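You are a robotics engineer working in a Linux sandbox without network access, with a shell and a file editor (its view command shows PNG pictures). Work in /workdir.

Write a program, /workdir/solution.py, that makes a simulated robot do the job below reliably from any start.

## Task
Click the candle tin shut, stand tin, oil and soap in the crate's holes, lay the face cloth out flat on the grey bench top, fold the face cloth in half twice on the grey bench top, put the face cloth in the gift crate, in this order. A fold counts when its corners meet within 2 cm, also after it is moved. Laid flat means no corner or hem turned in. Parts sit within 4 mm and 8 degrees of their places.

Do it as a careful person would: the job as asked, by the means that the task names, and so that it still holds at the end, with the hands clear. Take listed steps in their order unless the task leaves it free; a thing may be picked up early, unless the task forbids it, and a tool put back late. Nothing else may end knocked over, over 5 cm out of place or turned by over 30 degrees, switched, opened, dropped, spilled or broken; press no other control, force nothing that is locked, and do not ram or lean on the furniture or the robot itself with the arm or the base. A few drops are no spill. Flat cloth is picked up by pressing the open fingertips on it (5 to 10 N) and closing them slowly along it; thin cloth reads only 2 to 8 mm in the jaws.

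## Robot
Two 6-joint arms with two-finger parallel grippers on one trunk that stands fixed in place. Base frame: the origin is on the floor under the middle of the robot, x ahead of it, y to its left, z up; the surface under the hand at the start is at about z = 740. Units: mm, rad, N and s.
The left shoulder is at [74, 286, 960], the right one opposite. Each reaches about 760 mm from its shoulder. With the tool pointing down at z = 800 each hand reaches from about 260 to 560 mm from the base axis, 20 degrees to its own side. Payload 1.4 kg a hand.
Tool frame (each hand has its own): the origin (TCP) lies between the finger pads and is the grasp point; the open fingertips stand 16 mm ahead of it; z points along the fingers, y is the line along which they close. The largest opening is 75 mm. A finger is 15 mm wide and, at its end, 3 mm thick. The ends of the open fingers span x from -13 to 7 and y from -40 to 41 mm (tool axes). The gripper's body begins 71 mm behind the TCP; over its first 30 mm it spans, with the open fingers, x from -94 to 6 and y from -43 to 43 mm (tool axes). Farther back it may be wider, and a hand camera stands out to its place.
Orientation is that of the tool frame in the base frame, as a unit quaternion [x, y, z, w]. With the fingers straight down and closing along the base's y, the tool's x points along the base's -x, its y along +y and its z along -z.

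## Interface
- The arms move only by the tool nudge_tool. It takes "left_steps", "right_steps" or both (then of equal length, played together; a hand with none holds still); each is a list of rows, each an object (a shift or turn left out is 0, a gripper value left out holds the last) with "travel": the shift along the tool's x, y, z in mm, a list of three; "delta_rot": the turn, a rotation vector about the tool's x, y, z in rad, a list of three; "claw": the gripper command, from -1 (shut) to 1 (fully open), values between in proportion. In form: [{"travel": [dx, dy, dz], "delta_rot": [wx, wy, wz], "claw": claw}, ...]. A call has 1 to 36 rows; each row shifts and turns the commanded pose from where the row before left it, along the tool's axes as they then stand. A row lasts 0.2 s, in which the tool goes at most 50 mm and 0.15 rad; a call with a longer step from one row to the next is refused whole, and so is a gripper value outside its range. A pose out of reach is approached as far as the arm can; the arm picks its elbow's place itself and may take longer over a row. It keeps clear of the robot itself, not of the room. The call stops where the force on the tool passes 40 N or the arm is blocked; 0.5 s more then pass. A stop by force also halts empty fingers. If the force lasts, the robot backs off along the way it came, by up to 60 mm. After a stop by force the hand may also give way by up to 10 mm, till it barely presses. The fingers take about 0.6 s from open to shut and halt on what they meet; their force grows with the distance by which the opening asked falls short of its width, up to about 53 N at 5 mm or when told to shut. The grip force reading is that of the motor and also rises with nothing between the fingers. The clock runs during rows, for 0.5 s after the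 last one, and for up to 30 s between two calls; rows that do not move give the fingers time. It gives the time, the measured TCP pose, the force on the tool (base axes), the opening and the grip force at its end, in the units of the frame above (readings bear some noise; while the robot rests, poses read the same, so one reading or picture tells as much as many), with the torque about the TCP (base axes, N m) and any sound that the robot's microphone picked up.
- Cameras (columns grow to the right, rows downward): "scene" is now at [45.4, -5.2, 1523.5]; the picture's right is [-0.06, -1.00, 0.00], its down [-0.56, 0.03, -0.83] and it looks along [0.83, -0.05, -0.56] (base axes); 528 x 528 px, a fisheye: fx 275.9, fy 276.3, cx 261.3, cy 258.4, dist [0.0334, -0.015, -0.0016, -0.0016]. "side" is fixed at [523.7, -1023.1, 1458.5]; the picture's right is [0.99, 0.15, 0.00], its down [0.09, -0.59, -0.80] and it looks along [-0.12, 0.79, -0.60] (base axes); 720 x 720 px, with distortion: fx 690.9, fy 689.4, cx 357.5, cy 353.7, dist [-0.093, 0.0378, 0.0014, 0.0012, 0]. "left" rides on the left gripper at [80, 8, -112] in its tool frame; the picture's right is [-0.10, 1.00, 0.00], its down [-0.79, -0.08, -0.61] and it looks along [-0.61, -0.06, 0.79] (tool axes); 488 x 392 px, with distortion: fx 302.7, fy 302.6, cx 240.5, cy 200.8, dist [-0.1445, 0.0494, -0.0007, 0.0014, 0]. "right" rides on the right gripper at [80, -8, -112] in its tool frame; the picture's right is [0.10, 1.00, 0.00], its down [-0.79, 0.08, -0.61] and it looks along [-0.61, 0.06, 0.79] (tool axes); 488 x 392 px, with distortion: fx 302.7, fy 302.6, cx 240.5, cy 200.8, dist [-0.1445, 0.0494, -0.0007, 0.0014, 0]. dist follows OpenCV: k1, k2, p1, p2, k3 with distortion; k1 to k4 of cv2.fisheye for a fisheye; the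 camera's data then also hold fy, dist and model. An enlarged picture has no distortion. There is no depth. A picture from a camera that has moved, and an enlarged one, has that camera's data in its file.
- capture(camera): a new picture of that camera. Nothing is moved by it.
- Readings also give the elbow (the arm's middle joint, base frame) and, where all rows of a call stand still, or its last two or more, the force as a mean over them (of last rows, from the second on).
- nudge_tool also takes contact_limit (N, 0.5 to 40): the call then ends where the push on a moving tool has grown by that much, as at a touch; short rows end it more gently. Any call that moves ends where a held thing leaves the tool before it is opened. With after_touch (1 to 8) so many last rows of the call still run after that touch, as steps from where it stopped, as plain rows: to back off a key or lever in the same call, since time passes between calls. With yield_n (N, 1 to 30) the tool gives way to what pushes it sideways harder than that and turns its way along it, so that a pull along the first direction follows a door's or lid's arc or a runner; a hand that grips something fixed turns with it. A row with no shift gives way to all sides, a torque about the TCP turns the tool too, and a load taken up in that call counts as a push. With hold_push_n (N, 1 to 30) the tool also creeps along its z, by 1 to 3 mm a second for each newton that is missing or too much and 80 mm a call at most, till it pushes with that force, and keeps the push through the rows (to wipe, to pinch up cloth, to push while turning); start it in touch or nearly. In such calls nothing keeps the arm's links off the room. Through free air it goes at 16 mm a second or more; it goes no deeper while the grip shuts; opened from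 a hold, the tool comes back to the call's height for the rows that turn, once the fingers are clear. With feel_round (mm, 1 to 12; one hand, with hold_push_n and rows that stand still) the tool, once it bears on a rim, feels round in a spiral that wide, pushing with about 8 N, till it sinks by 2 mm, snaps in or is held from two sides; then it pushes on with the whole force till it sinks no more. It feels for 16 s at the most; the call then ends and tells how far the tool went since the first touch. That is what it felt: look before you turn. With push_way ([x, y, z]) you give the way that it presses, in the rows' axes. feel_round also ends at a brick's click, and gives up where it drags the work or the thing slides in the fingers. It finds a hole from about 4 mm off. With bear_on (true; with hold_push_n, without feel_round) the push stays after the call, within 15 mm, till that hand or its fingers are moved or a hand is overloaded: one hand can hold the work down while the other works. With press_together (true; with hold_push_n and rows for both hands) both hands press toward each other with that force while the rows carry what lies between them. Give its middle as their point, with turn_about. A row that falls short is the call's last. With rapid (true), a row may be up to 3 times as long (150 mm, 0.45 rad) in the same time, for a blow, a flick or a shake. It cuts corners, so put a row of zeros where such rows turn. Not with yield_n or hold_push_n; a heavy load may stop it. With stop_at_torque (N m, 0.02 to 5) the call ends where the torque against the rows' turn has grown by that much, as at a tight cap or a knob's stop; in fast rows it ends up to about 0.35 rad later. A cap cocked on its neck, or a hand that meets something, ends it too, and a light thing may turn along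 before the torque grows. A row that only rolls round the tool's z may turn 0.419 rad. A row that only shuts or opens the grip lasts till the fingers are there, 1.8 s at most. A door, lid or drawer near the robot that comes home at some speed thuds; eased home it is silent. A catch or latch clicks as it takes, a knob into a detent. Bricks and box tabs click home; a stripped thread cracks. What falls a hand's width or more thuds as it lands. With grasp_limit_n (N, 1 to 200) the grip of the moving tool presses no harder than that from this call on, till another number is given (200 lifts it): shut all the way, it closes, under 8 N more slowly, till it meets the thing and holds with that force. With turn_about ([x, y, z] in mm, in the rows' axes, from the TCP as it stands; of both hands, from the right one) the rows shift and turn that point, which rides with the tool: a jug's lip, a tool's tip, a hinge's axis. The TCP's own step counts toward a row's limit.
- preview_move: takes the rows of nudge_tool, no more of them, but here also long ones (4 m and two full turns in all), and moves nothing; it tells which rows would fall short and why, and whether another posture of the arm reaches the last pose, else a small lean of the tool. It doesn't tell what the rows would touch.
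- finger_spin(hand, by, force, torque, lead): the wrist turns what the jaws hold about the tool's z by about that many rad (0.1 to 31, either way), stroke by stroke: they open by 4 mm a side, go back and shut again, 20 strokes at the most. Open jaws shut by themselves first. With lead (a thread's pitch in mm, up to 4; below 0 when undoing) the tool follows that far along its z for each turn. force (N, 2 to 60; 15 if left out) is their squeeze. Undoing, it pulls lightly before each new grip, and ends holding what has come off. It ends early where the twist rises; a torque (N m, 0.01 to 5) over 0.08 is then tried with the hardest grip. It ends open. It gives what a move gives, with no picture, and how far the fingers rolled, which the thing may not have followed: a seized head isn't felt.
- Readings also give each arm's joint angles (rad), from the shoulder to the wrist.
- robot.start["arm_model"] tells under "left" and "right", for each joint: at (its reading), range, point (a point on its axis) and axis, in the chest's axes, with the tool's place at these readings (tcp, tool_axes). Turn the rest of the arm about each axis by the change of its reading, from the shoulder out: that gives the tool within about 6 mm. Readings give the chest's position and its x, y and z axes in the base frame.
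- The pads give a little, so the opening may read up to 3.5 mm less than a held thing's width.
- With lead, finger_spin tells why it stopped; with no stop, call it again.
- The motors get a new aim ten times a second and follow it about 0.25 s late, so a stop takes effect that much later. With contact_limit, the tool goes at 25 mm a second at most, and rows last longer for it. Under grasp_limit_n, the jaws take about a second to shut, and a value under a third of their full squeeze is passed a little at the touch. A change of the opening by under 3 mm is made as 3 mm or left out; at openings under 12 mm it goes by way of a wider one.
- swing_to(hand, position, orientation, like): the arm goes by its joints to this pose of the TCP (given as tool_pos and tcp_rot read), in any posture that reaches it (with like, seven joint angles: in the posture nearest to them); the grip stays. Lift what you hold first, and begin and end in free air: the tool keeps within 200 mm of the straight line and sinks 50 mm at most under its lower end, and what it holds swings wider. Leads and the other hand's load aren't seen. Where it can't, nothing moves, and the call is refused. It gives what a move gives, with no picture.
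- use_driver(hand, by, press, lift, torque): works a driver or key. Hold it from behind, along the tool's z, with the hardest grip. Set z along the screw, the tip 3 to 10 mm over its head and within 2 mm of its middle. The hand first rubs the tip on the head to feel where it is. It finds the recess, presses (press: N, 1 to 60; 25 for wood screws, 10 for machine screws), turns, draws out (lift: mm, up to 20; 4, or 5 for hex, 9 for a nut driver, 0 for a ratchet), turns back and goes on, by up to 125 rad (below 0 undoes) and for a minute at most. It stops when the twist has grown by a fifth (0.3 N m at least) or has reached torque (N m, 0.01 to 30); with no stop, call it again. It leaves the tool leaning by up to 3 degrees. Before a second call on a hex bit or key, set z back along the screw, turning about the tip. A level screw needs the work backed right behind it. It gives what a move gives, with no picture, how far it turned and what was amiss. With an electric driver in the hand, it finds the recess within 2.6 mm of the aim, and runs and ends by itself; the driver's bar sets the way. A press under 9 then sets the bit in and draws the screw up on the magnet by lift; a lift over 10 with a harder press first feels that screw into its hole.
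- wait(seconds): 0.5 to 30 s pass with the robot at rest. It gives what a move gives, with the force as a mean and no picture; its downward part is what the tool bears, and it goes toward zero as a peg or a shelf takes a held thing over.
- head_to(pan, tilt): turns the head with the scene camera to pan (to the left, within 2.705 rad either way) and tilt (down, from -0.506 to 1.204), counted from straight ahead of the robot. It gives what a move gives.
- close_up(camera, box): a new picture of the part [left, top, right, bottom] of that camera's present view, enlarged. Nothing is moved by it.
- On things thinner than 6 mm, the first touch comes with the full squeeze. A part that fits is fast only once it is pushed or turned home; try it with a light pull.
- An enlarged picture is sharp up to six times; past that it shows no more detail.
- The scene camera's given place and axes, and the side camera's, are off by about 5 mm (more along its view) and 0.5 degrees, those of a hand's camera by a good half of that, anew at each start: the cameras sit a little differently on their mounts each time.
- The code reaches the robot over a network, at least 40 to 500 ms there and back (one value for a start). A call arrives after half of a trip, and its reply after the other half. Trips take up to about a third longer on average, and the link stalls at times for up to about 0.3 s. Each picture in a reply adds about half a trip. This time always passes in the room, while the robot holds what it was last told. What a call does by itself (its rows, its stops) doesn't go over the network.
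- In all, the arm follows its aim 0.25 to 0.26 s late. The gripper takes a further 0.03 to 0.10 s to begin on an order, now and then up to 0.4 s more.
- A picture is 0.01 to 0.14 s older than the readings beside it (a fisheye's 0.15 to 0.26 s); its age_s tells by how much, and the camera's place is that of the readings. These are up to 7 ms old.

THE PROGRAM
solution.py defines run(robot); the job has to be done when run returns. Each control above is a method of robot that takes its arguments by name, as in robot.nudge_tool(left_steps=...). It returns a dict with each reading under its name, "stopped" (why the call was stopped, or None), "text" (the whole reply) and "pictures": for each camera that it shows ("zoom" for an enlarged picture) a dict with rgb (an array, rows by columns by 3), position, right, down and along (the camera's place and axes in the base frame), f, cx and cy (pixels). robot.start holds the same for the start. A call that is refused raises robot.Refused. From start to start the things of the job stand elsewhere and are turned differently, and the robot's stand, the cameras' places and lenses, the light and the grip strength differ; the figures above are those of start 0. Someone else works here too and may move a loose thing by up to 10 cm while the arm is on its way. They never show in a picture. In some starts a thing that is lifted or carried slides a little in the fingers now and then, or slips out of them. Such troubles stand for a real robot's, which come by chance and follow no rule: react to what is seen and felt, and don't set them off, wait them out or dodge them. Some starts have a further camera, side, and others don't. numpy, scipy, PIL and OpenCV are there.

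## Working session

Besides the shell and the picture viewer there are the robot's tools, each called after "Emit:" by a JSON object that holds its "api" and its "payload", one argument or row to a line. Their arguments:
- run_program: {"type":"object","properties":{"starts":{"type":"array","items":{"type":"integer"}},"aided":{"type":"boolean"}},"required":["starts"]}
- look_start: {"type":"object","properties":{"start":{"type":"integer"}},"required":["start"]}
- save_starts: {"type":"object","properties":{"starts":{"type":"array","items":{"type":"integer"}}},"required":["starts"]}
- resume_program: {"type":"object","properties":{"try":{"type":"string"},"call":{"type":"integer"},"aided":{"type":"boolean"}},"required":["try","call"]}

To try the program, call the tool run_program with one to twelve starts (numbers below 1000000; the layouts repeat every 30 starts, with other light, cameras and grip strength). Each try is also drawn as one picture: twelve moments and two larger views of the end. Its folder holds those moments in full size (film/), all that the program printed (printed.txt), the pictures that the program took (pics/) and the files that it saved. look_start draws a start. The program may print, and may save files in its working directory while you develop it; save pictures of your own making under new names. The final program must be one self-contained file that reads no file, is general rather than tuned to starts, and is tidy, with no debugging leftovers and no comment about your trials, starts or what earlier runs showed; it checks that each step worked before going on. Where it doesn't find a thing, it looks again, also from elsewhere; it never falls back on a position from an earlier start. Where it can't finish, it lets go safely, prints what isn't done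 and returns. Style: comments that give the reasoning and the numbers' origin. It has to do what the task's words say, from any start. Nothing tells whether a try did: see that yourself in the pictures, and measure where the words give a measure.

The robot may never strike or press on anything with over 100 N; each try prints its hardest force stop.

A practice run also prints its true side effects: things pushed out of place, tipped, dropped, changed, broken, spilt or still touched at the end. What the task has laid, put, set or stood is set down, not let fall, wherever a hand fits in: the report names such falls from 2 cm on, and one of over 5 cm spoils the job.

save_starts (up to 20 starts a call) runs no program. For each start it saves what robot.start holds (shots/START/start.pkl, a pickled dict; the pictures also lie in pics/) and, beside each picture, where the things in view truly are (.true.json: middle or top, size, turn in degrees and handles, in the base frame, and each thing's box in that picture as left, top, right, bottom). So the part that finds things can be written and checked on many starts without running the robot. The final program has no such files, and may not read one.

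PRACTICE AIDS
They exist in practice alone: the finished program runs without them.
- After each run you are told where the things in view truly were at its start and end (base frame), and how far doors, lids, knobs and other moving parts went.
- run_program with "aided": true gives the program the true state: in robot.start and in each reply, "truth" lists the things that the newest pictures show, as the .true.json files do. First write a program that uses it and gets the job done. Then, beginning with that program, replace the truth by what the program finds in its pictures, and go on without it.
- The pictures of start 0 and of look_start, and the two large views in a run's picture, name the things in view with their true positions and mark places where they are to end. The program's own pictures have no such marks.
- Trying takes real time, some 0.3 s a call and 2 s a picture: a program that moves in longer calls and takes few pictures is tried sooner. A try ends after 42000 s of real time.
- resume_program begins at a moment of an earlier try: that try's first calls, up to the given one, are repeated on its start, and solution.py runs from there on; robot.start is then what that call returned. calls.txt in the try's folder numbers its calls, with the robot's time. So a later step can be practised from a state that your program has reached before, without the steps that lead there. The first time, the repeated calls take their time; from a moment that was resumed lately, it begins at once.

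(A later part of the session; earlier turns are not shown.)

```bash
cd /workdir; for s in 4 6 10 28; do echo "== $s"; sed -n '/TOPPLED/,$p' runs/043_start$s/log.txt | grep -v -E "locate (soap|candle|lid|tin)|crate \[|^ *[0-9.]+ +(aim|seat )" | cut -c1-200 | head -42; done
```

```text
== 4
 122.2 TOPPLED 4 326.05
 126.7 locate oil [ 342.7 -319.5  740. ] [0. 0.] score 0.38
 126.7 locate oil [ 351.2 -308.8  753.8] [-94.4  90.   -6.3] score 0.78 share 0.65
 126.7 STATE [] [ 351.2 -308.8  753.8] [-94.4  90.   -6.3] {'centre': [337.0, -346.0, 754.0], 'size': [28.0, 28.0, 76.0], 'yaw': -11.0, 'tilt': 90}
 126.7 transfer oil right [ 342.  -357.7  765. ] [-100.7  -32.7   -0. ] -> [ 339.2 -337.   789.7] [39.1 57.3  0. ] 1.44
 133.0 locate oil [ 345.4 -311.4  753.2] [  74.8   90.  -175.6] score 1.03 share 0.53
 138.2    stop: stopped in row 3 (right hand): the force on the tool changed by as much as was asked; the  [('right', 0, '[ 336.  -362.   759.6] [-101.   -32.8   -0.1]', [-0.634, 0.744, 0.0, 2.053, 0.
 139.8 trouble the fingers met something on their way to the oil
 143.7 STATE [] [ 345.4 -311.4  753.2] [  74.8   90.  -175.6] {'centre': [337.0, -346.0, 754.0], 'size': [28.0, 28.0, 76.0], 'yaw': -11.0, 'tilt': 90}
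 143.7 transfer oil right [ 336.  -360.2  764.4] [-100.8  -32.7   -0. ] -> [ 339.2 -337.   789.7] [39.1 57.3  0. ] 1.59
 149.5 locate oil [ 345.3 -312.1  753.1] [  76.4   90.  -177.3] score 1.04 share 0.58
 154.5    stop: stopped in row 3 (right hand): the force on the tool changed by as much as was asked; the  [('right', 0, '[ 336.3 -362.8  759.5] [-101.   -32.7    0.1]', [-0.635, 0.742, 0.0, 2.056, 0.
 156.2 trouble the fingers met something on their way to the oil
 160.1 STATE [] [ 345.3 -312.1  753.1] [  76.4   90.  -177.3] {'centre': [337.0, -346.0, 754.0], 'size': [28.0, 28.0, 76.0], 'yaw': -11.0, 'tilt': 90}
 160.1 transfer oil right [ 335.9 -360.8  764.3] [-100.9  -32.7   -0. ] -> [ 339.2 -337.   789.7] [39.1 57.3  0. ] 1.59
 166.1 locate oil [ 345.6 -311.9  752.9] [  75.4   90.  -176.4] score 1.04 share 0.54
 171.2    stop: stopped in row 3 (right hand): the force on the tool changed by as much as was asked; the  [('right', 0, '[ 336.4 -363.   759.4] [-101.2  -32.8   -0.1]', [-0.635, 0.745, 0.0, 2.049, 0.
 172.9 trouble the fingers met something on their way to the oil
 176.9 STATE [] [ 345.6 -311.9  752.9] [  75.4   90.  -176.4] {'centre': [337.0, -346.0, 754.0], 'size': [28.0, 28.0, 76.0], 'yaw': -11.0, 'tilt': 90}
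 176.9 transfer oil right [ 338.4 -349.2  768.9] [-100.9    0.    -0. ] -> [ 347.8 -279.9  768.9] [-87.7   0.   -0. ] 0.73
 183.1 locate oil [ 346.4 -313.5  753.4] [  70.5   90.  -171.3] score 0.94 share 0.50
 191.3 gripped oil 26.60 off [-0.2 -0.5 -0.8] [-0.3 -0.6  2.5]
 194.4 hold oil 0.79 shift [0.3 2.1 0.1] lean 90.12 [1.1 0.1 0.5]
 197.7 hold oil 0.84 shift [-0.6  0.4  0.1] lean 91.03 [1.  0.1 0.5]
 202.8 pushed 2.00 [-0.2  0.2 -4.3] [-0.9  0.7  0.1] 
 210.8 locate oil [ 335.1 -257.2  740. ] [-0.  0.] score 0.52 share 0.03
 210.8 locate oil [ 352.6 -240.2  753.8] [-94.6  90.    6.7] score 0.90 share 0.61
 210.8 STATE [] [ 352.6 -240.2  753.8] [-94.6  90.    6.7] {'centre': [347.0, -278.0, 754.0], 'size': [28.0, 28.0, 76.0], 'yaw': 2.0, 'tilt': 90}
 210.8 transfer oil right [ 354.4 -289.9  765. ] [-87.9 -32.7   0. ] -> [ 339.2 -337.   789.7] [39.1 57.3  0. ] 1.46
 217.5 locate oil [ 346.9 -242.4  753.3] [  67.4   90.  -155.5] score 1.03 share 0.50
 222.9    stop: stopped in row 3 (right hand): the force on the tool changed by as much as was asked; the  [('right', 0, '[ 349.  -292.3  759.3] [-88.3 -32.8  -0.1]', [-0.387, 0.75, 0.0, 2.039, 0.646,
 224.4 trouble the fingers met something on their way to the oil
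 228.6 STATE [] [ 346.9 -242.4  753.3] [  67.4   90.  -155.5] {'centre': [347.0, -278.0, 754.0], 'size': [28.0, 28.0, 76.0], 'yaw': 2.0, 'tilt': 90}
 228.6 transfer oil right [ 348.6 -292.1  764.5] [-88.1 -32.7  -0. ] -> [ 339.2 -337.   789.7] [39.1 57.3  0. ] 1.46
 234.7 locate oil [ 346.9 -242.6  753.4] [  62.6   90.  -150.7] score 1.02 share 0.54
 242.4 gripped oil 26.60 off [-3.   2.9 -0.2] [ 0.3 -4.2  5.6]
 245.5 hold oil 0.62 shift [-0.1  3.2 -0.8] lean 89.80 [0.5 0.5 0.1]
 252.7 hold oil 0.67 shift [-0.4  0.9 -0.1] lean 0.89 [0.4 0.4 0.1]
 257.6 pushed 2.00 [ -1.7   0.3 -10.3] [-1.6 -1.   5.1] 
 267.2 STATE [] [ 347.9 -329.2  740. ] [-5.6  0. ] {'centre': [345.0, -329.0, 778.0], 'size': [28.0, 28.0, 76.0], 'yaw': 161.0, 'tilt': 0}
 267.2 transfer oil right [ 347.9 -329.2  792. ] [-5.6  0.   0. ] -> [ 526.6 -431.   797. ] [98.6  0.   0. ] 0.15
 273.2 locate oil [ 348.7 -330.2  740.3] [-5.5  0. ] score 0.91 share 0.39
== 6
 106.1 TOPPLED 2 303.51
 111.3 locate oil [ 274.1 -138.1  740. ] [0.1 0. ] score 0.71 share 0.21
 111.3 locate oil [259.6 -91.2 753.8] [ 108.    90.  -172.1] score 0.87 share 0.24
 111.3 locate oil [ 274.2 -138.   740. ] [0. 0.] score 0.71 share 0.20
 111.3 locate oil [259.6 -91.2 753.8] [ 108.4   90.  -172.5] score 0.86 share 0.24
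 111.3 locate oil [ 274.2 -137.8  740. ] [0. 0.] score 0.71 share 0.21
 111.3 locate oil [259.7 -91.2 753.8] [ 110.5   90.  -174.7] score 0.86 share 0.22
 111.3 in hole oil 0.09 0.02 [6.9 6.3 0. ]
 119.3 locate oil [ 275.6 -147.6  740. ] [0. 0.] score 0.26
 119.3 locate oil [251.1 -96.3 753.8] [-54.1  90.    5.3] score 0.86 share 0.15
 119.3 locate oil [ 275.9 -147.4  740. ] [0. 0.] score 0.26
 119.3 locate oil [250.9 -96.5 753.8] [-48.7  90.    0.2] score 0.86 share 0.14
 123.9 locate oil [ 285.  -150.1  740. ] [0. 0.] score 0.86 share 0.00
 123.9 locate oil [ 297.7 -158.5  753.8] [-22.5  90.  180. ] score 0.92 share 0.00
 133.1 locate oil [270.9 -95.1 740. ] [-0.2  0. ] score 0.67 share 0.09
 133.1 locate oil [258.5 -87.5 753.8] [-57.9  90.   -8. ] score 0.94 share 0.18
 133.1 locate oil [270.7 -94.8 740. ] [-0.1  0. ] score 0.66 share 0.08
 133.1 locate oil [258.3 -87.4 753.8] [ 101.1   90.  -166.9] score 0.89 share 0.21
 139.9 locate oil [ 272.1 -154.2  740. ] [0. 0.] score 0.12
 139.9 locate oil [ 281.9 -161.9  753.8] [ -76.5   90.  -173.4] score 0.84 share 0.14
 139.9 locate oil [ 271.8 -153.8  740. ] [0. 0.] score 0.12
 139.9 locate oil [ 281.9 -161.8  753.8] [ -91.6   90.  -158.3] score 0.84 share 0.15
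 139.9 STATE ['oil'] None {'centre': [274.0, -121.0, 754.0], 'size': [28.0, 28.0, 76.0], 'yaw': 32.0, 'tilt': 90}
 139.9 trouble Traceback (most recent call last):
  File "solution.py", line 798, in attempt
    yield
  File "solution.py", line 3076, in run
    stand_in_hole(rig,OIL)
    ~~~~~~~~~~~~~^^^^^^^^^
  File "solution.py", line 2834, in stand_in_hole
    plan, fresh = [plan_transfer(rig, thing, [seat], start=T, most_tilt=tilt) for T in (None, start)]
                   ~~~~~~~~~~~~~^^^^^^^^^^^^^^^^^^^^^^^^^^^^^^^^^^^^^^^^^^^^^
  File "solution.py", line 1419, in plan_transfer
    start, opening = aim_at(thing, rig.places[thing] if start is None else start, askew)
                                   ~~~~~~~~~~^^^^^^^
KeyError: <<run_path>.Thing object at 0x7f78cec6c8a0>

 146.2 locate oil [ 274.3 -137.8  740. ] [-0.  0.] score 0.71 share 0.21
 146.2 locate oil [259.7 -91.2 753.8] [ 110.    90.  -174.1] score 0.87 share 0.23
 146.2 locate oil [ 274.2 -137.9  740. ] [0. 0.] score 0.71 share 0.21
 146.2 locate oil [259.6 -91.2 753.8] [ 108.7   90.  -172.8] score 0.87 share 0.23
 146.2 locate oil [ 274.2 -137.8  740. ] [0. 0.] score 0.71 share 0.22
== 10
 105.4 TOPPLED 1 296.12
 110.6 locate oil [323.5 -95.8 740. ] [0.1 0. ] score 0.47 share 0.16
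 110.6 locate oil [ 334.6 -111.8  753.8] [ -96.6   90.  -178.3] score 0.88 share 0.57
 110.6 STATE [] [ 334.6 -111.8  753.8] [ -96.6   90.  -178.3] {'centre': [326.0, -71.0, 754.0], 'size': [28.0, 28.0, 76.0], 'yaw': 175.0, 'tilt': 90}
 110.6 transfer oil right [337.9 -73.9 769.8] [85.1  0.  -0. ] -> [ 329.  -334.3  769.8] [-98.9   0.   -0. ] 0.41
 119.0 locate oil [ 328.2 -107.1  755.3] [-93.1  90.  178. ] score 1.03 share 0.61
 126.0 gripped oil 26.70 off [-0.5  0.6 -1.5] [-0.5  0.5 -0.1]
 128.7 hold oil 0.87 shift [-0.4 -1.   0.1] lean 90.32 [1.  0.1 0.6]
 136.3 hold oil 0.82 shift [ 0.3  0.1 -0.1] lean 89.71 [1.  0.1 0.6]
 140.7 pushed 2.00 [-0.2  0.2 -4.5] [ 0.3 -0.4 -0.1] 
 147.4 locate oil [ 331.5 -304.5  740. ] [0. 0.] score 0.38
 147.4 locate oil [ 338.1 -294.1  753.8] [-97.3  90.   -1.4] score 0.76 share 0.58
 147.4 STATE [] [ 338.1 -294.1  753.8] [-97.3  90.   -1.4] {'centre': [321.0, -329.0, 754.0], 'size': [28.0, 28.0, 76.0], 'yaw': -9.0, 'tilt': 90}
 147.4 transfer oil right [ 332.4 -331.7  769.8] [-98.7  -0.   -0. ] -> [ 329.  -334.3  769.8] [-98.9  -0.   -0. ] 0.38
 152.9 locate oil [ 335.3 -295.9  753.4] [-98.6  90.   -0.7] score 0.87 share 0.55
 160.0 gripped oil 26.70 off [-0.3  0.1 -0.9] [ 0.  -0.2 -0.3]
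 161.4    stop: stopped in row 4 (right hand): the held thing left the tool; the commanded pose is now the [('right', 0, '[ 328.3 -333.8  808.8] [-99.8  -0.    0.1]', [-0.276, 0.264, 0.0, 2.283, 0.654
 163.0 trouble the oil slipped out of the fingers
 166.8 locate oil [ 344.5 -306.5  740. ] [-0.  0.] score 0.40 share 0.12
 166.8 locate oil [ 352.1 -300.1  753.8] [101.9  90.  156.2] score 0.72 share 0.57
 166.8 STATE [] [ 352.1 -300.1  753.8] [101.9  90.  156.2] {'centre': [333.0, -334.0, 754.0], 'size': [28.0, 28.0, 76.0], 'yaw': -11.0, 'tilt': 90}
 166.8 transfer oil right [ 344.2 -337.3  769.8] [-102.   -0.   -0.] -> [ 329.  -334.3  769.8] [-98.9  -0.   -0. ] 0.57
 172.8 locate oil [ 348.9 -301.3  753.6] [-101.6   90.    -0.8] score 0.88 share 0.40
 179.8 gripped oil 26.50 off [ 0.1 -0.6 -0.8] [-0.3  0.3  0.7]
 182.5 hold oil 0.76 shift [0.7 0.1 0.2] lean 90.72 [1.1 0.1 0.6]
 184.9 hold oil 0.73 shift [ 0.6 -0.1 -0.3] lean 90.23 [1.  0.1 0.6]
 189.3 pushed 2.00 [-0.7  0.1 -4.6] [-0.9  0.  -0.7] 
 196.2 locate oil [ 326.4 -305.5  740. ] [0. 0.] score 0.38
 196.2 locate oil [ 338.2 -294.   753.8] [-106.2   90.     7.4] score 0.76 share 0.58
 196.2 STATE [] [ 338.2 -294.   753.8] [-106.2   90.     7.4] {'centre': [321.0, -329.0, 754.0], 'size': [28.0, 28.0, 76.0], 'yaw': -8.0, 'tilt': 90}
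 196.2 transfer oil right [ 332.4 -331.5  769.8] [-98.8   0.   -0. ] -> [ 329.  -334.3  769.8] [-98.9   0.   -0. ] 0.38
 201.5 locate oil [ 335.  -295.2  753.6] [-96.4  90.   -2.7] score 0.89 share 0.48
 208.5 gripped oil 26.70 off [ 0.1  0.4 -1. ] [-0.6 -0.6 -1.1]
 211.2 hold oil 0.78 shift [0.8 0.  0. ] lean 90.53 [1.1 0.1 0.6]
 211.2 hold oil 0.77 shift [0.  0.1 0.2] lean 90.68 [1.1 0.1 0.6]
 216.2 pushed 2.00 [-0.7  0.3 -4.2] [-0.3  0.8  1.2] 
 223.0 locate oil [ 331.9 -302.3  740. ] [0. 0.] score 0.39
 223.0 locate oil [ 342.5 -291.6  753.8] [-125.9   90.    26.1] score 0.74 share 0.58
 223.0 STATE [] [ 342.5 -291.6  753.8] [-125.9   90.    26.1] {'centre': [325.0, -326.0, 754.0], 'size': [28.0, 28.0, 76.0], 'yaw': 168.0, 'tilt': 90}
 223.0 transfer oil right [ 336.  -329.1  769.8] [-99.9   0.   -0. ] -> [ 329.  -334.3  769.8] [-98.9   0.   -0. ] 0.38
 228.6 locate oil [ 339.5 -293.5  753.4] [-98.7  90.   -1.7] score 0.87 share 0.46
 235.6 gripped oil 26.70 off [ 0.2 -0.3 -0.4] [-0.3  0.  -0.9]
== 28
 103.7 TOPPLED 0 296.06
 105.0    stop:  [('right', 1, '[ 487.8 -124.7  876.1] [23.8 -1.2 -0.2]', [0.398, 1.084, 0.0, 0.586, 1.435, 1.564, -0.044], np.float64(54.617646055571925))]
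 110.2 locate oil [484.1 -82.1 740. ] [-0.  0.] score 0.93 share 0.27
 110.2 locate oil [537.3 -95.8 753.8] [-12.2  90.  176.2] score 0.83 share 0.31
 110.2 STATE [] [484.1 -82.1 740. ] [-0.  0.] {'centre': [505.0, -86.0, 754.0], 'size': [28.0, 28.0, 76.0], 'yaw': 78.0, 'tilt': 90}
 110.2 transfer oil right [484.1 -82.1 792. ] [120.   0.  -0.] -> [ 500.2 -397.1  797. ] [-75.   0.   0.] 0.00
 118.7 locate oil [512.4 -97.1 739.4] [0.2 0. ] score 0.51 share 0.12
 118.7 trouble the oil is not where it was
 125.8 locate oil [484.  -82.2 740. ] [-0.  0.] score 0.93 share 0.29
 125.8 locate oil [537.3 -96.1 753.8] [-13.5  90.  177.1] score 0.83 share 0.29
 125.8 STATE [] [484.  -82.2 740. ] [-0.  0.] {'centre': [505.0, -86.0, 754.0], 'size': [28.0, 28.0, 76.0], 'yaw': 78.0, 'tilt': 90}
 125.8 transfer oil right [484.  -82.2 792. ] [120.   0.  -0.] -> [ 500.2 -397.1  797. ] [-75.   0.   0.] 0.00
 134.6 locate oil [ 514.1 -101.6  739.9] [-0.1  0. ] score 0.49 share 0.08
 134.6 trouble the oil is not where it was
 141.9 locate oil [484.  -82.1 740. ] [-0.  0.] score 0.93 share 0.27
 141.9 locate oil [537.3 -96.1 753.8] [-13.4  90.  177. ] score 0.83 share 0.29
 141.9 STATE [] [484.  -82.1 740. ] [-0.  0.] {'centre': [505.0, -86.0, 754.0], 'size': [28.0, 28.0, 76.0], 'yaw': 78.0, 'tilt': 90}
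 141.9 transfer oil right [484.  -82.1 792. ] [120.   0.  -0.] -> [ 500.2 -397.1  797. ] [-75.   0.   0.] 0.00
 150.7 locate oil [ 514.6 -101.4  739.9] [-0.  0.] score 0.50 share 0.06
 150.7 trouble the oil is not where it was
 157.9 locate oil [484.2 -82.1 740. ] [-0.  0.] score 0.93 share 0.29
 157.9 locate oil [537.4 -96.7 753.8] [-16.2  90.  178.9] score 0.83 share 0.28
 157.9 STATE [] [484.2 -82.1 740. ] [-0.  0.] {'centre': [505.0, -86.0, 754.0], 'size': [28.0, 28.0, 76.0], 'yaw': 78.0, 'tilt': 90}
 157.9 transfer oil right [484.2 -82.1 792. ] [120.   0.  -0.] -> [ 500.2 -397.1  797. ] [-75.   0.   0.] 0.00
 166.4 locate oil [512.4 -97.7 739.4] [0. 0.] score 0.47 share 0.09
 166.4 trouble the oil is not where it was
 173.7 locate oil [484.2 -82.1 740. ] [-0.  0.] score 0.93 share 0.29
 173.7 locate oil [537.4 -96.7 753.8] [-16.2  90.  178.9] score 0.83 share 0.28
 173.7 STATE [] [484.2 -82.1 740. ] [-0.  0.] {'centre': [505.0, -86.0, 754.0], 'size': [28.0, 28.0, 76.0], 'yaw': 78.0, 'tilt': 90}
 173.7 transfer oil right [484.2 -82.1 792. ] [120.   0.  -0.] -> [ 500.2 -397.1  797. ] [-75.   0.   0.] 0.00
 182.1 locate oil [ 514.4 -101.   739.8] [-0.  0.] score 0.50 share 0.06
 182.1 trouble the oil is not where it was
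 189.6 locate oil [484.1 -82.  740. ] [-0.  0.] score 0.93 share 0.29
 189.6 locate oil [537.4 -96.6 753.8] [-16.   90.  178.8] score 0.83 share 0.28
 189.6 STATE [] [484.1 -82.  740. ] [-0.  0.] {'centre': [505.0, -86.0, 754.0], 'size': [28.0, 28.0, 76.0], 'yaw': 78.0, 'tilt': 90}
 189.6 transfer oil right [484.1 -82.  792. ] [120.   0.  -0.] -> [ 500.2 -397.1  797. ] [-75.   0.   0.] 0.00
 198.3 locate oil [511.9 -95.7 739.4] [-0.  0.] score 0.53 share 0.10
 198.3 trouble the oil is not where it was
 205.4 locate oil [484.2 -82.1 740. ] [-0.  0.] score 0.94 share 0.28
 205.4 locate oil [537.4 -96.6 753.8] [-16.4  90.  179.2] score 0.83 share 0.28
 205.4 STATE [] [484.2 -82.1 740. ] [-0.  0.] {'centre': [505.0, -86.0, 754.0], 'size': [28.0, 28.0, 76.0], 'yaw': 78.0, 'tilt': 90}
 205.4 transfer oil right [484.2 -82.1 792. ] [120.   0.  -0.] -> [ 500.2 -397.1  797. ] [-75.   0.   0.] 0.00
```

```bash
cd /workdir; ls runs/043_start6/pics | sed -n 50,75p | tr '\n' ' '; echo; ls runs/043_start28/pics | sed -n 50,75p | tr '\n' ' '; ls runs/043_start6/dbg | head; cat src/15_things.py; sed -n '/^def slide_onto/,/^def snap/p;/^def fit_edges/,/^$/p' src/20_camera.py; cat dev/mon.py
```

```text
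052_zoom.png 056_right.json 056_right.png 057_zoom.json 057_zoom.png 061_zoom.json 061_zoom.png 062_scene.json 062_scene.png 063_zoom.json 063_zoom.png 064_scene.json 064_scene.png 065_zoom.json 065_zoom.png 066_zoom.json 066_zoom.png 067_zoom.json 067_zoom.png 068_zoom.json 068_zoom.png 072_zoom.json 072_zoom.png 081_zoom.json 081_zoom.png 084_zoom.json 
052_zoom.png 055_right.json 055_right.png 056_zoom.json 056_zoom.png 060_zoom.json 060_zoom.png 061_scene.json 061_scene.png 062_zoom.json 062_zoom.png 063_scene.json 063_scene.png 064_zoom.json 064_zoom.png 065_zoom.json 065_zoom.png 066_zoom.json 066_zoom.png 067_zoom.json 067_zoom.png 071_zoom.json 071_zoom.png 079_zoom.json 079_zoom.png 083_zoom.json 001_bench.jpg
002_crate.jpg
003_crate.jpg
004_crate.jpg
005_crate.jpg
006_crate.jpg
007_crate.jpg
008_crate.jpg
009_crate.jpg
010_crate.jpg


# ------------------------------------------------------------------ things

def ring(radius, z, at=(0, 0), n=48):
    return at_height(at + radius * heading(np.arange(n) * 2 * np.pi / n), z)


def rectangle(half_x, half_y, z, at=(0, 0)):
    return at_height(at + np.array([(-1, -1), (1, -1), (1, 1), (-1, 1)]) * (half_x, half_y), z)


def rounded_cube(size, r):
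    grid = np.stack(np.meshgrid(*[(0, 0.4, 1)] * 3), -1).reshape(-1, 3)[1:]
    corner = size / 2 - r + r * unit(grid)
    return np.vstack([corner * (a, b, c) for a in (-1, 1) for b in (-1, 1) for c in (-1, 1)]) + UP * size / 2


def along_loop(corners, spacing):
    """Evenly spaced points on a closed polygon, and its direction at each."""
    sides = np.roll(corners, -1, 0) - corners
    ends = np.cumsum(norm(sides))
    n = max(int(ends[-1] / spacing), 8)
    at = (np.arange(n) + 0.5) * ends[-1] / n
    i = np.searchsorted(ends, at)
    return corners[i] + sides[i] - unit(sides[i]) * (ends[i] - at)[:, None], unit(sides[i])


class Thing:
    """A rigid thing; its frame is at the middle of its foot. `hulls` are its convex pieces, which
    make its outline in a picture, and `lines` the closed edges that may show within that outline."""

    def __init__(self, name, colour, hulls, lines=(), square=False, glass=False):
        self.name, self.colour, self.hulls, self.lines = name, colour, hulls, lines
        self.square, self.glass = square, glass
        corners = np.vstack(hulls)
        self.radius, self.height = corners[:, 0].max(), corners[:, 2].max()
        self.middle = UP * self.height / 2

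    def bodies(self, T):
        return [apply(T, hull) for hull in self.hulls]

    def solids(self, T):
        r = self.radius
        if self.square:
            return [solid(T, (-r, r), (-r, r), (0, self.height))]
        if lean_of(T) > 0.6:
            return [solid(standing(T[:2, 3], bearing(T[:2, 2]), T[2, 3]), (0, self.height), (-r, r), (-r, r))]
        return [solid(T, z=(0, self.height), radius=r)]

    def spheres(self):
        reach = self.radius * (1.3 if self.square else 1.0) - 3
        centres = np.vstack([ring(reach, z, n=12) for z in (3, self.height / 2, self.height - 3)])
        return np.c_[centres, np.full(len(centres), 3.0)]


class Crate(Thing):
    """The crate's x points from the cloth's bay to the block with the holes."""
    X, Y, RIM, WALL, FLOOR = 142.0, 102.0, 40.0, 6.0, 5.0
    BLOCK_X, BLOCK_TOP = 60.0, 22.0

    def __init__(self):
        x, y, w, top = self.X, self.Y, self.WALL, self.BLOCK_TOP
        block = rectangle((x - w - self.BLOCK_X) / 2, y - w, top, ((x - w + self.BLOCK_X) / 2, 0))
        lines = [rectangle(x, y, self.RIM), rectangle(x - w, y - w, self.RIM), block,
                 ring(27.75, top, HOLES["tin"]), ring(14.75, top, HOLES["oil"]),
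                 rectangle(17.8, 17.8, top, HOLES["soap"])]
        super().__init__("crate", "wood", [np.vstack([rectangle(x, y, 0), lines[0]])], lines)

    def solids(self, T):
        x, y, w, high = self.X, self.Y, self.WALL, (0, self.RIM)
        return [solid(T, (-x, x), (-y, y), (0, self.FLOOR)),
                solid(T, (self.BLOCK_X, x), (-y, y), (0, self.BLOCK_TOP)),
                solid(T, (-x, w - x), (-y, y), high), solid(T, (x - w, x), (-y, y), high),
                solid(T, (-x, x), (-y, w - y), high), solid(T, (-x, x), (y - w, y), high)]


# All sizes, and the holes' places in the crate's frame, were measured in enlarged pictures.
# The holes leave 0.75 mm all round each thing.
HOLES = {"tin": np.array([98.0, 60.0]), "oil": np.array([98.0, -7.0]), "soap": np.array([98.0, -66.0])}
CRATE = Crate()
BAY = np.array([(CRATE.BLOCK_X - CRATE.X + CRATE.WALL) / 2, 0.0, CRATE.FLOOR])
BAY_SIZE = np.array([CRATE.BLOCK_X + CRATE.X - CRATE.WALL, 2 * (CRATE.Y - CRATE.WALL)])
LID_SEAT = 40.0                     # the height of the lid's rim on the shut tin
TIN_BODY = np.vstack([ring(26.1, 0), ring(26.85, 0.8), ring(26.85, 40.3)])
LID_SKIN = np.vstack([ring(27.7, 0), ring(27.7, 12.1), ring(26.8, 13.0)])
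LID = Thing("lid", "copper", [LID_SKIN])
OPEN_TIN = Thing("open tin", "copper", [TIN_BODY, np.vstack([ring(25.8, 40), ring(25.8, 49.5)])], [ring(23.85, 50)])
TIN = Thing("tin", "copper", [TIN_BODY, LID_SKIN + UP * LID_SEAT])
OIL = Thing("oil", "blue", [np.vstack([ring(12.8, 0), ring(13.8, 1), ring(13.8, 51), ring(8.3, 60)]),
                            np.vstack([ring(9.65, 62), ring(9.65, 75.1), ring(8.8, 76)])], glass=True)
SOAP = Thing("soap", "green", [rounded_cube(34, 2.1)], square=True)
BENCH = np.array([265.0, 540.0])    # half its depth and length; its frame's x points to the wall
BENCH_TOP = Thing("bench", "grey", [rectangle(*BENCH, 0)])
def slide_onto(view, evidence, thing, T, reach):
    """The pose, level with T and within about `reach` mm of it, that suits the evidence best."""
    score = 0.0
    for share in (1.0, 0.25):       # twice, since the silhouette changes with the place
        middle = apply(T, thing.middle)
        shift, score = slide(view, evidence, thing.bodies(T), min(share * reach * view.scale(middle), 150))
        T = shifted(T, view.on_level(view.pixels(middle) + shift, middle[2]) - middle)
    return T, score


def edges_of(view, thing, T):
    """Points on a thing's edges in its own frame, their directions, and which are on its outline.
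    The outline runs so that the thing lies to its right in the picture."""
    spacing = max(1.2, 5 / view.scale(T[:3, 3]), thing.radius / 25)
    hulls = []
    for hull in thing.hulls:
        pixels = view.pixels(apply(T, hull)) if not view.fisheye else apply(inv(view.T) @ T, hull)
        if view.fisheye:
            pixels = 300 * pixels[:, :2] / pixels[:, 2:]
        hulls.append(hull[cv2.convexHull(pixels.astype(np.float32), returnPoints=False)[:, 0]])
    outlines = [cv2.convexHull(view.pixels(apply(T, hull)).astype(np.float32)) for hull in hulls]
    pieces = []
    for k, corners in enumerate(hulls + list(thing.lines)):
        points, ways = along_loop(corners, spacing)
        keep = np.ones(len(points), bool)
        if k < len(hulls):
            for other in outlines[:k] + outlines[k + 1:]:
                keep &= [cv2.pointPolygonTest(other, tuple(map(float, p)), False) < 0
                         for p in view.pixels(apply(T, points))]
        pieces.append((points[keep], ways[keep], np.full(keep.sum(), k < len(hulls))))
    return [np.concatenate(column) for column in zip(*pieces)]


def visible_edges(view, thing, T, solids):
    """The edge points that show, in the thing's frame and in the picture, with their normals
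    there, and which are on the outline."""
    points, ways, outer = edges_of(view, thing, T)
    keep = ~view.hidden(apply(T, points), list(solids) + (thing.solids(T) if thing is CRATE else []))
    pixels = view.pixels(apply(T, points[keep]))
    normals = unit(view.pixels(apply(T, points[keep] + 0.1 * ways[keep])) - pixels)[:, ::-1] * (1, -1)
    return points[keep], pixels, normals, outer[keep]


def snap_edges(view, thing, T, solids, reach):
def fit_edges(view, thing, T, spread, solids=(), evidence=None, window=4.0):
    """Refines a pose until the thing's edges lie on those of the picture. `spread` tells how far
    it may shift along (mm) and turn about (rad) its own axes. The wide first rounds follow the
    outline in `evidence`. Glass mirrors the bench at its foot and along its sides, so there only
    the upper part's colour counts, and the outline may seem 0.3 mm wider or narrower."""
    spread = np.maximum(np.r_[spread, 0.3 if thing.glass else 0], 1e-5)
    centre = pose(thing.middle)

import sys,cv2,numpy as np
fs=sys.argv[3:]; cols=int(sys.argv[1]); s=int(sys.argv[2])
ims=[]
for f in fs:
    i=cv2.imread(f); k=s/max(i.shape[:2]); i=cv2.resize(i,None,fx=k,fy=k,interpolation=cv2.INTER_AREA if k<1 else cv2.INTER_CUBIC); o=np.zeros((s,s,3),np.uint8); o[:i.shape[0],:i.shape[1]]=i[:s,:s]
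    cv2.putText(o,'/'.join(f.split('/')[-3::2])[-30:],(3,13),0,.42,(0,255,255),1); ims.append(o)
ims+=[np.zeros_like(ims[0])]*(-len(ims)%cols)
cv2.imwrite('/workdir/dev/m1.png',np.vstack([np.hstack(ims[i:i+cols]) for i in range(0,len(ims),cols)]))
```

```bash
cd /workdir; python3 dev/mon.py 3 400 runs/043_start6/pics/065_zoom.png runs/043_start6/pics/072_zoom.png runs/043_start6/pics/081_zoom.png runs/043_start28/pics/064_zoom.png runs/043_start28/pics/071_zoom.png runs/043_start10/pics/06[45]_zoom.png; grep -n "def slide(" -A22 src/20_camera.py; sed -n '/^def fit_edges/,$p' src/20_camera.py | tail -n +8
```

```text
158:def slide(view, evidence, bodies, reach):
159-    """Slides the silhouette of `bodies` by up to `reach` pixels to where the evidence (+1 for the
160-    thing's colour, -1 for bare bench) fills it and ends round it. Gives the shift and the score."""
161-    outlines = [np.clip(view.pixels(corners), -400, 900) for corners in bodies]
162-    low, high = np.vstack(outlines).min(0), np.vstack(outlines).max(0)
163-    rim, reach = max(2, int(0.1 * (high - low).min())), int(reach) + 1
164-    low, high = low.astype(int) - rim - 1, high.astype(int) + rim + 2
165-    inside = painted([o - low for o in outlines], tuple((high - low)[::-1]))
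166-    window, shown = [cv2.warpAffine(image.astype(np.float32), np.c_[np.eye(2), reach - low], tuple(high - low + 2 * reach))
167-                     for image in (evidence, ~view.veiled)]
168-    area = max((inside * shown[reach:-reach, reach:-reach]).sum(), 0.3 * inside.sum(), 1)
169-    template = np.float32((1.5 * inside - 0.5 * grown(inside, rim)) / area)
170-    _, score, _, at = cv2.minMaxLoc(cv2.matchTemplate(window, template, cv2.TM_CCORR))
171-    return np.array(at, float) - reach, score
172-
173-
174-def slide_onto(view, evidence, thing, T, reach):
175-    """The pose, level with T and within about `reach` mm of it, that suits the evidence best."""
176-    score = 0.0
177-    for share in (1.0, 0.25):       # twice, since the silhouette changes with the place
178-        middle = apply(T, thing.middle)
179-        shift, score = slide(view, evidence, thing.bodies(T), min(share * reach * view.scale(middle), 150))
180-        T = shifted(T, view.on_level(view.pixels(middle) + shift, middle[2]) - middle)

    def moved(x):
        return T @ centre @ pose(x[..., :3], rotmat(x[..., 3:6])) @ inv(centre)

    x = np.zeros(7)
    windows = [w for w in (20, 13, 8, 5, 4, 3, 2.5, 2, 1.5, 1.5, 1.2, 1, 1, 1) if w <= window]
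    for w in windows:
        now, rough = moved(x), evidence is not None and w > 2.5
        points, _, _, outer = edges = visible_edges(view, thing, now, solids)
        keep = outer & (points[:, 2] > 40 * thing.glass - 1) | (not rough)
        points, pixels, normals, outer = [column[keep] for column in edges]
        if len(points) < 10:
            return Fit(now, 0.0, np.diag(spread[:6] ** 2))
        offsets, clear = edge_offsets(view, evidence if rough else None, pixels, normals, outer, w)
        nudged = view.pixels(apply(moved(x + np.diag(spread) * 1e-3), points))
        J = ((nudged - pixels) * normals).sum(-1).T * 1e3
        J[:, 6] = spread[6] * view.scale(now[:3, 3]) * outer
        offsets -= J[:, 6] * x[6] / spread[6]
        step = np.zeros(7)
        for _ in range(5):
            # Neighbouring points err alike, so each counts as if it were off by the window's width.
            weights = clear / (1 + ((offsets - J @ step) / (0.5 * w)) ** 2) / w ** 2 / (1 + 5 * thing.glass)
            doubt = inv((J.T * weights) @ J + np.eye(7))
            step = doubt @ ((J.T * weights) @ offsets - x / spread)
        x += step * spread
        share = np.mean(clear * (abs(offsets - J @ step) < 0.7))
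    show(view, apply(moved(x), points), thing.name, share)  #D
    return Fit(moved(x), share, (doubt * spread * spread[:, None])[:6, :6])


def plan_view(view, image, centre, half, cell, z=TABLE):
    """An image as seen from straight above: rows run along x, columns along y."""
    steps = np.arange(-half, half + cell / 2, cell)
    grid = at_height(np.stack(np.meshgrid(steps, steps, indexing="ij"), -1) + centre[:2], z)
    pixels = view.pixels(grid)
    values = view.sample(image, pixels)
    return (values.T * view.within(pixels, 0).T).T, grid


def best_rectangle(scores, grid, half):
    """The pose of the rectangle with these half sizes that holds the most of a plan view's scores."""
    cell, middle = norm(grid[0, 1] - grid[0, 0]), (len(grid) - 1) / 2
    size = tuple(int(2 * h / cell) // 2 * 2 + 1 for h in half[::-1])
    tries = []
    for yaw in np.radians(np.arange(-90, 90, 2.0)):
        R = turn(2, yaw)[:2, :2]
        back = np.c_[R.T, middle - R.T @ (middle, middle)]
        turned = cv2.warpAffine(scores.astype(np.float32), back, scores.shape,
                                flags=cv2.WARP_INVERSE_MAP | cv2.INTER_LINEAR)
        _, score, _, at = cv2.minMaxLoc(cv2.blur(turned, size, borderType=cv2.BORDER_CONSTANT))
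        tries.append((score, yaw, grid.mean((0, 1))[:2] + R @ (np.array(at[::-1]) - middle) * cell))
    score, yaw, xy = max(tries, key=lambda t: t[0])
    return standing(xy, yaw), score
```

View /workdir/dev/m1.png

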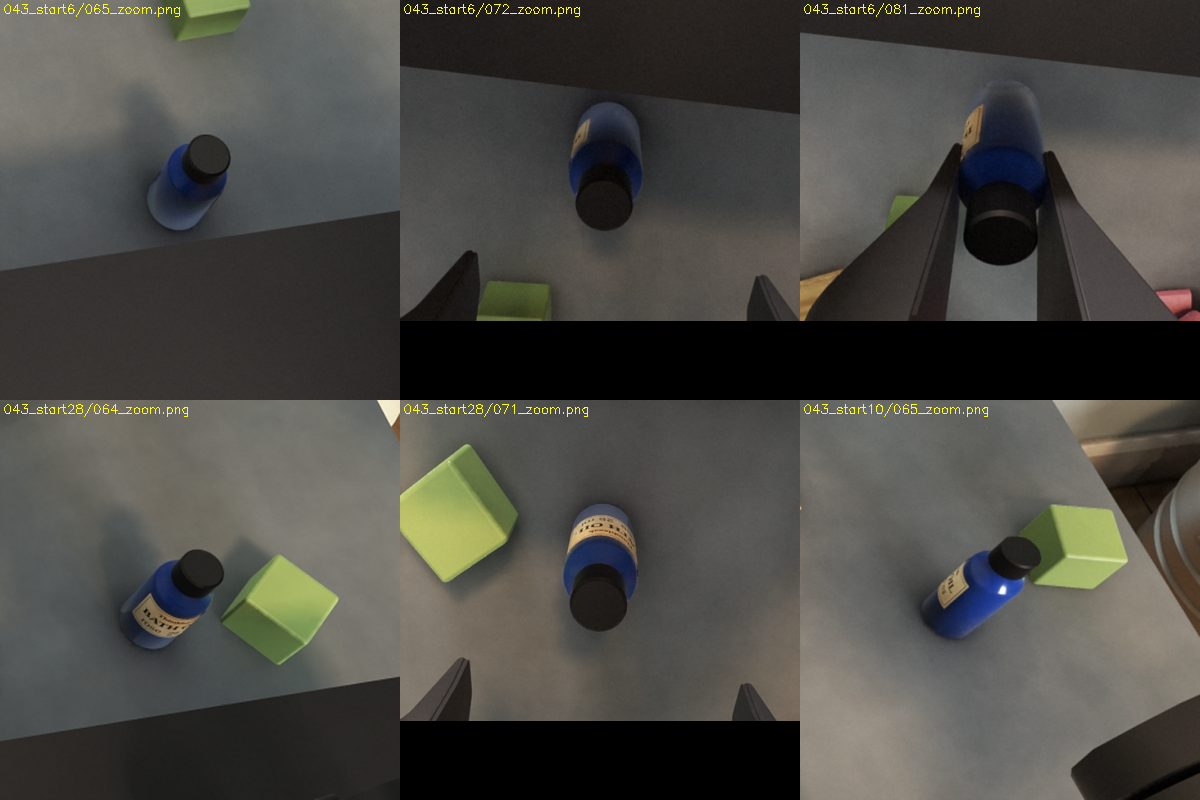

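```bash
cd /workdir; ls runs/043_start6/dbg | grep oil | head -30 | tr '\n' ' '; echo;  ls runs/043_start28/dbg | grep oil | head -30| tr '\n' ' '; a=($(ls runs/043_start6/dbg/*oil*)); b=($(ls runs/043_start28/dbg/*oil*)); python3 dev/mon.py 4 330 ${a[@]:9:2} ${a[@]:15:2} ${a[@]:17:4} ${b[@]:9:4}
```

```text
017_oil.jpg 022_oil.jpg 023_oil.jpg 024_oil.jpg 025_oil.jpg 026_oil.jpg 027_oil.jpg 028_oil.jpg 031_oil.jpg 032_oil.jpg 033_oil.jpg 034_oil.jpg 035_oil.jpg 036_oil.jpg 037_oil.jpg 038_oil.jpg 039_oil.jpg 040_oil.jpg 041_oil.jpg 042_oil.jpg 043_oil.jpg 044_oil.jpg 045_oil.jpg 047_oil.jpg 048_oil.jpg 049_oil.jpg 050_oil.jpg 051_oil.jpg 052_oil.jpg 053_oil.jpg 
017_oil.jpg 018_oil.jpg 023_oil.jpg 024_oil.jpg 025_oil.jpg 026_oil.jpg 027_oil.jpg 028_oil.jpg 029_oil.jpg 032_oil.jpg 033_oil.jpg 034_oil.jpg 036_oil.jpg 037_oil.jpg 038_oil.jpg 040_oil.jpg 041_oil.jpg 042_oil.jpg 044_oil.jpg 045_oil.jpg 046_oil.jpg 048_oil.jpg 049_oil.jpg 050_oil.jpg 052_oil.jpg 053_oil.jpg 054_oil.jpg 056_oil.jpg 057_oil.jpg 058_oil.jpg 
```

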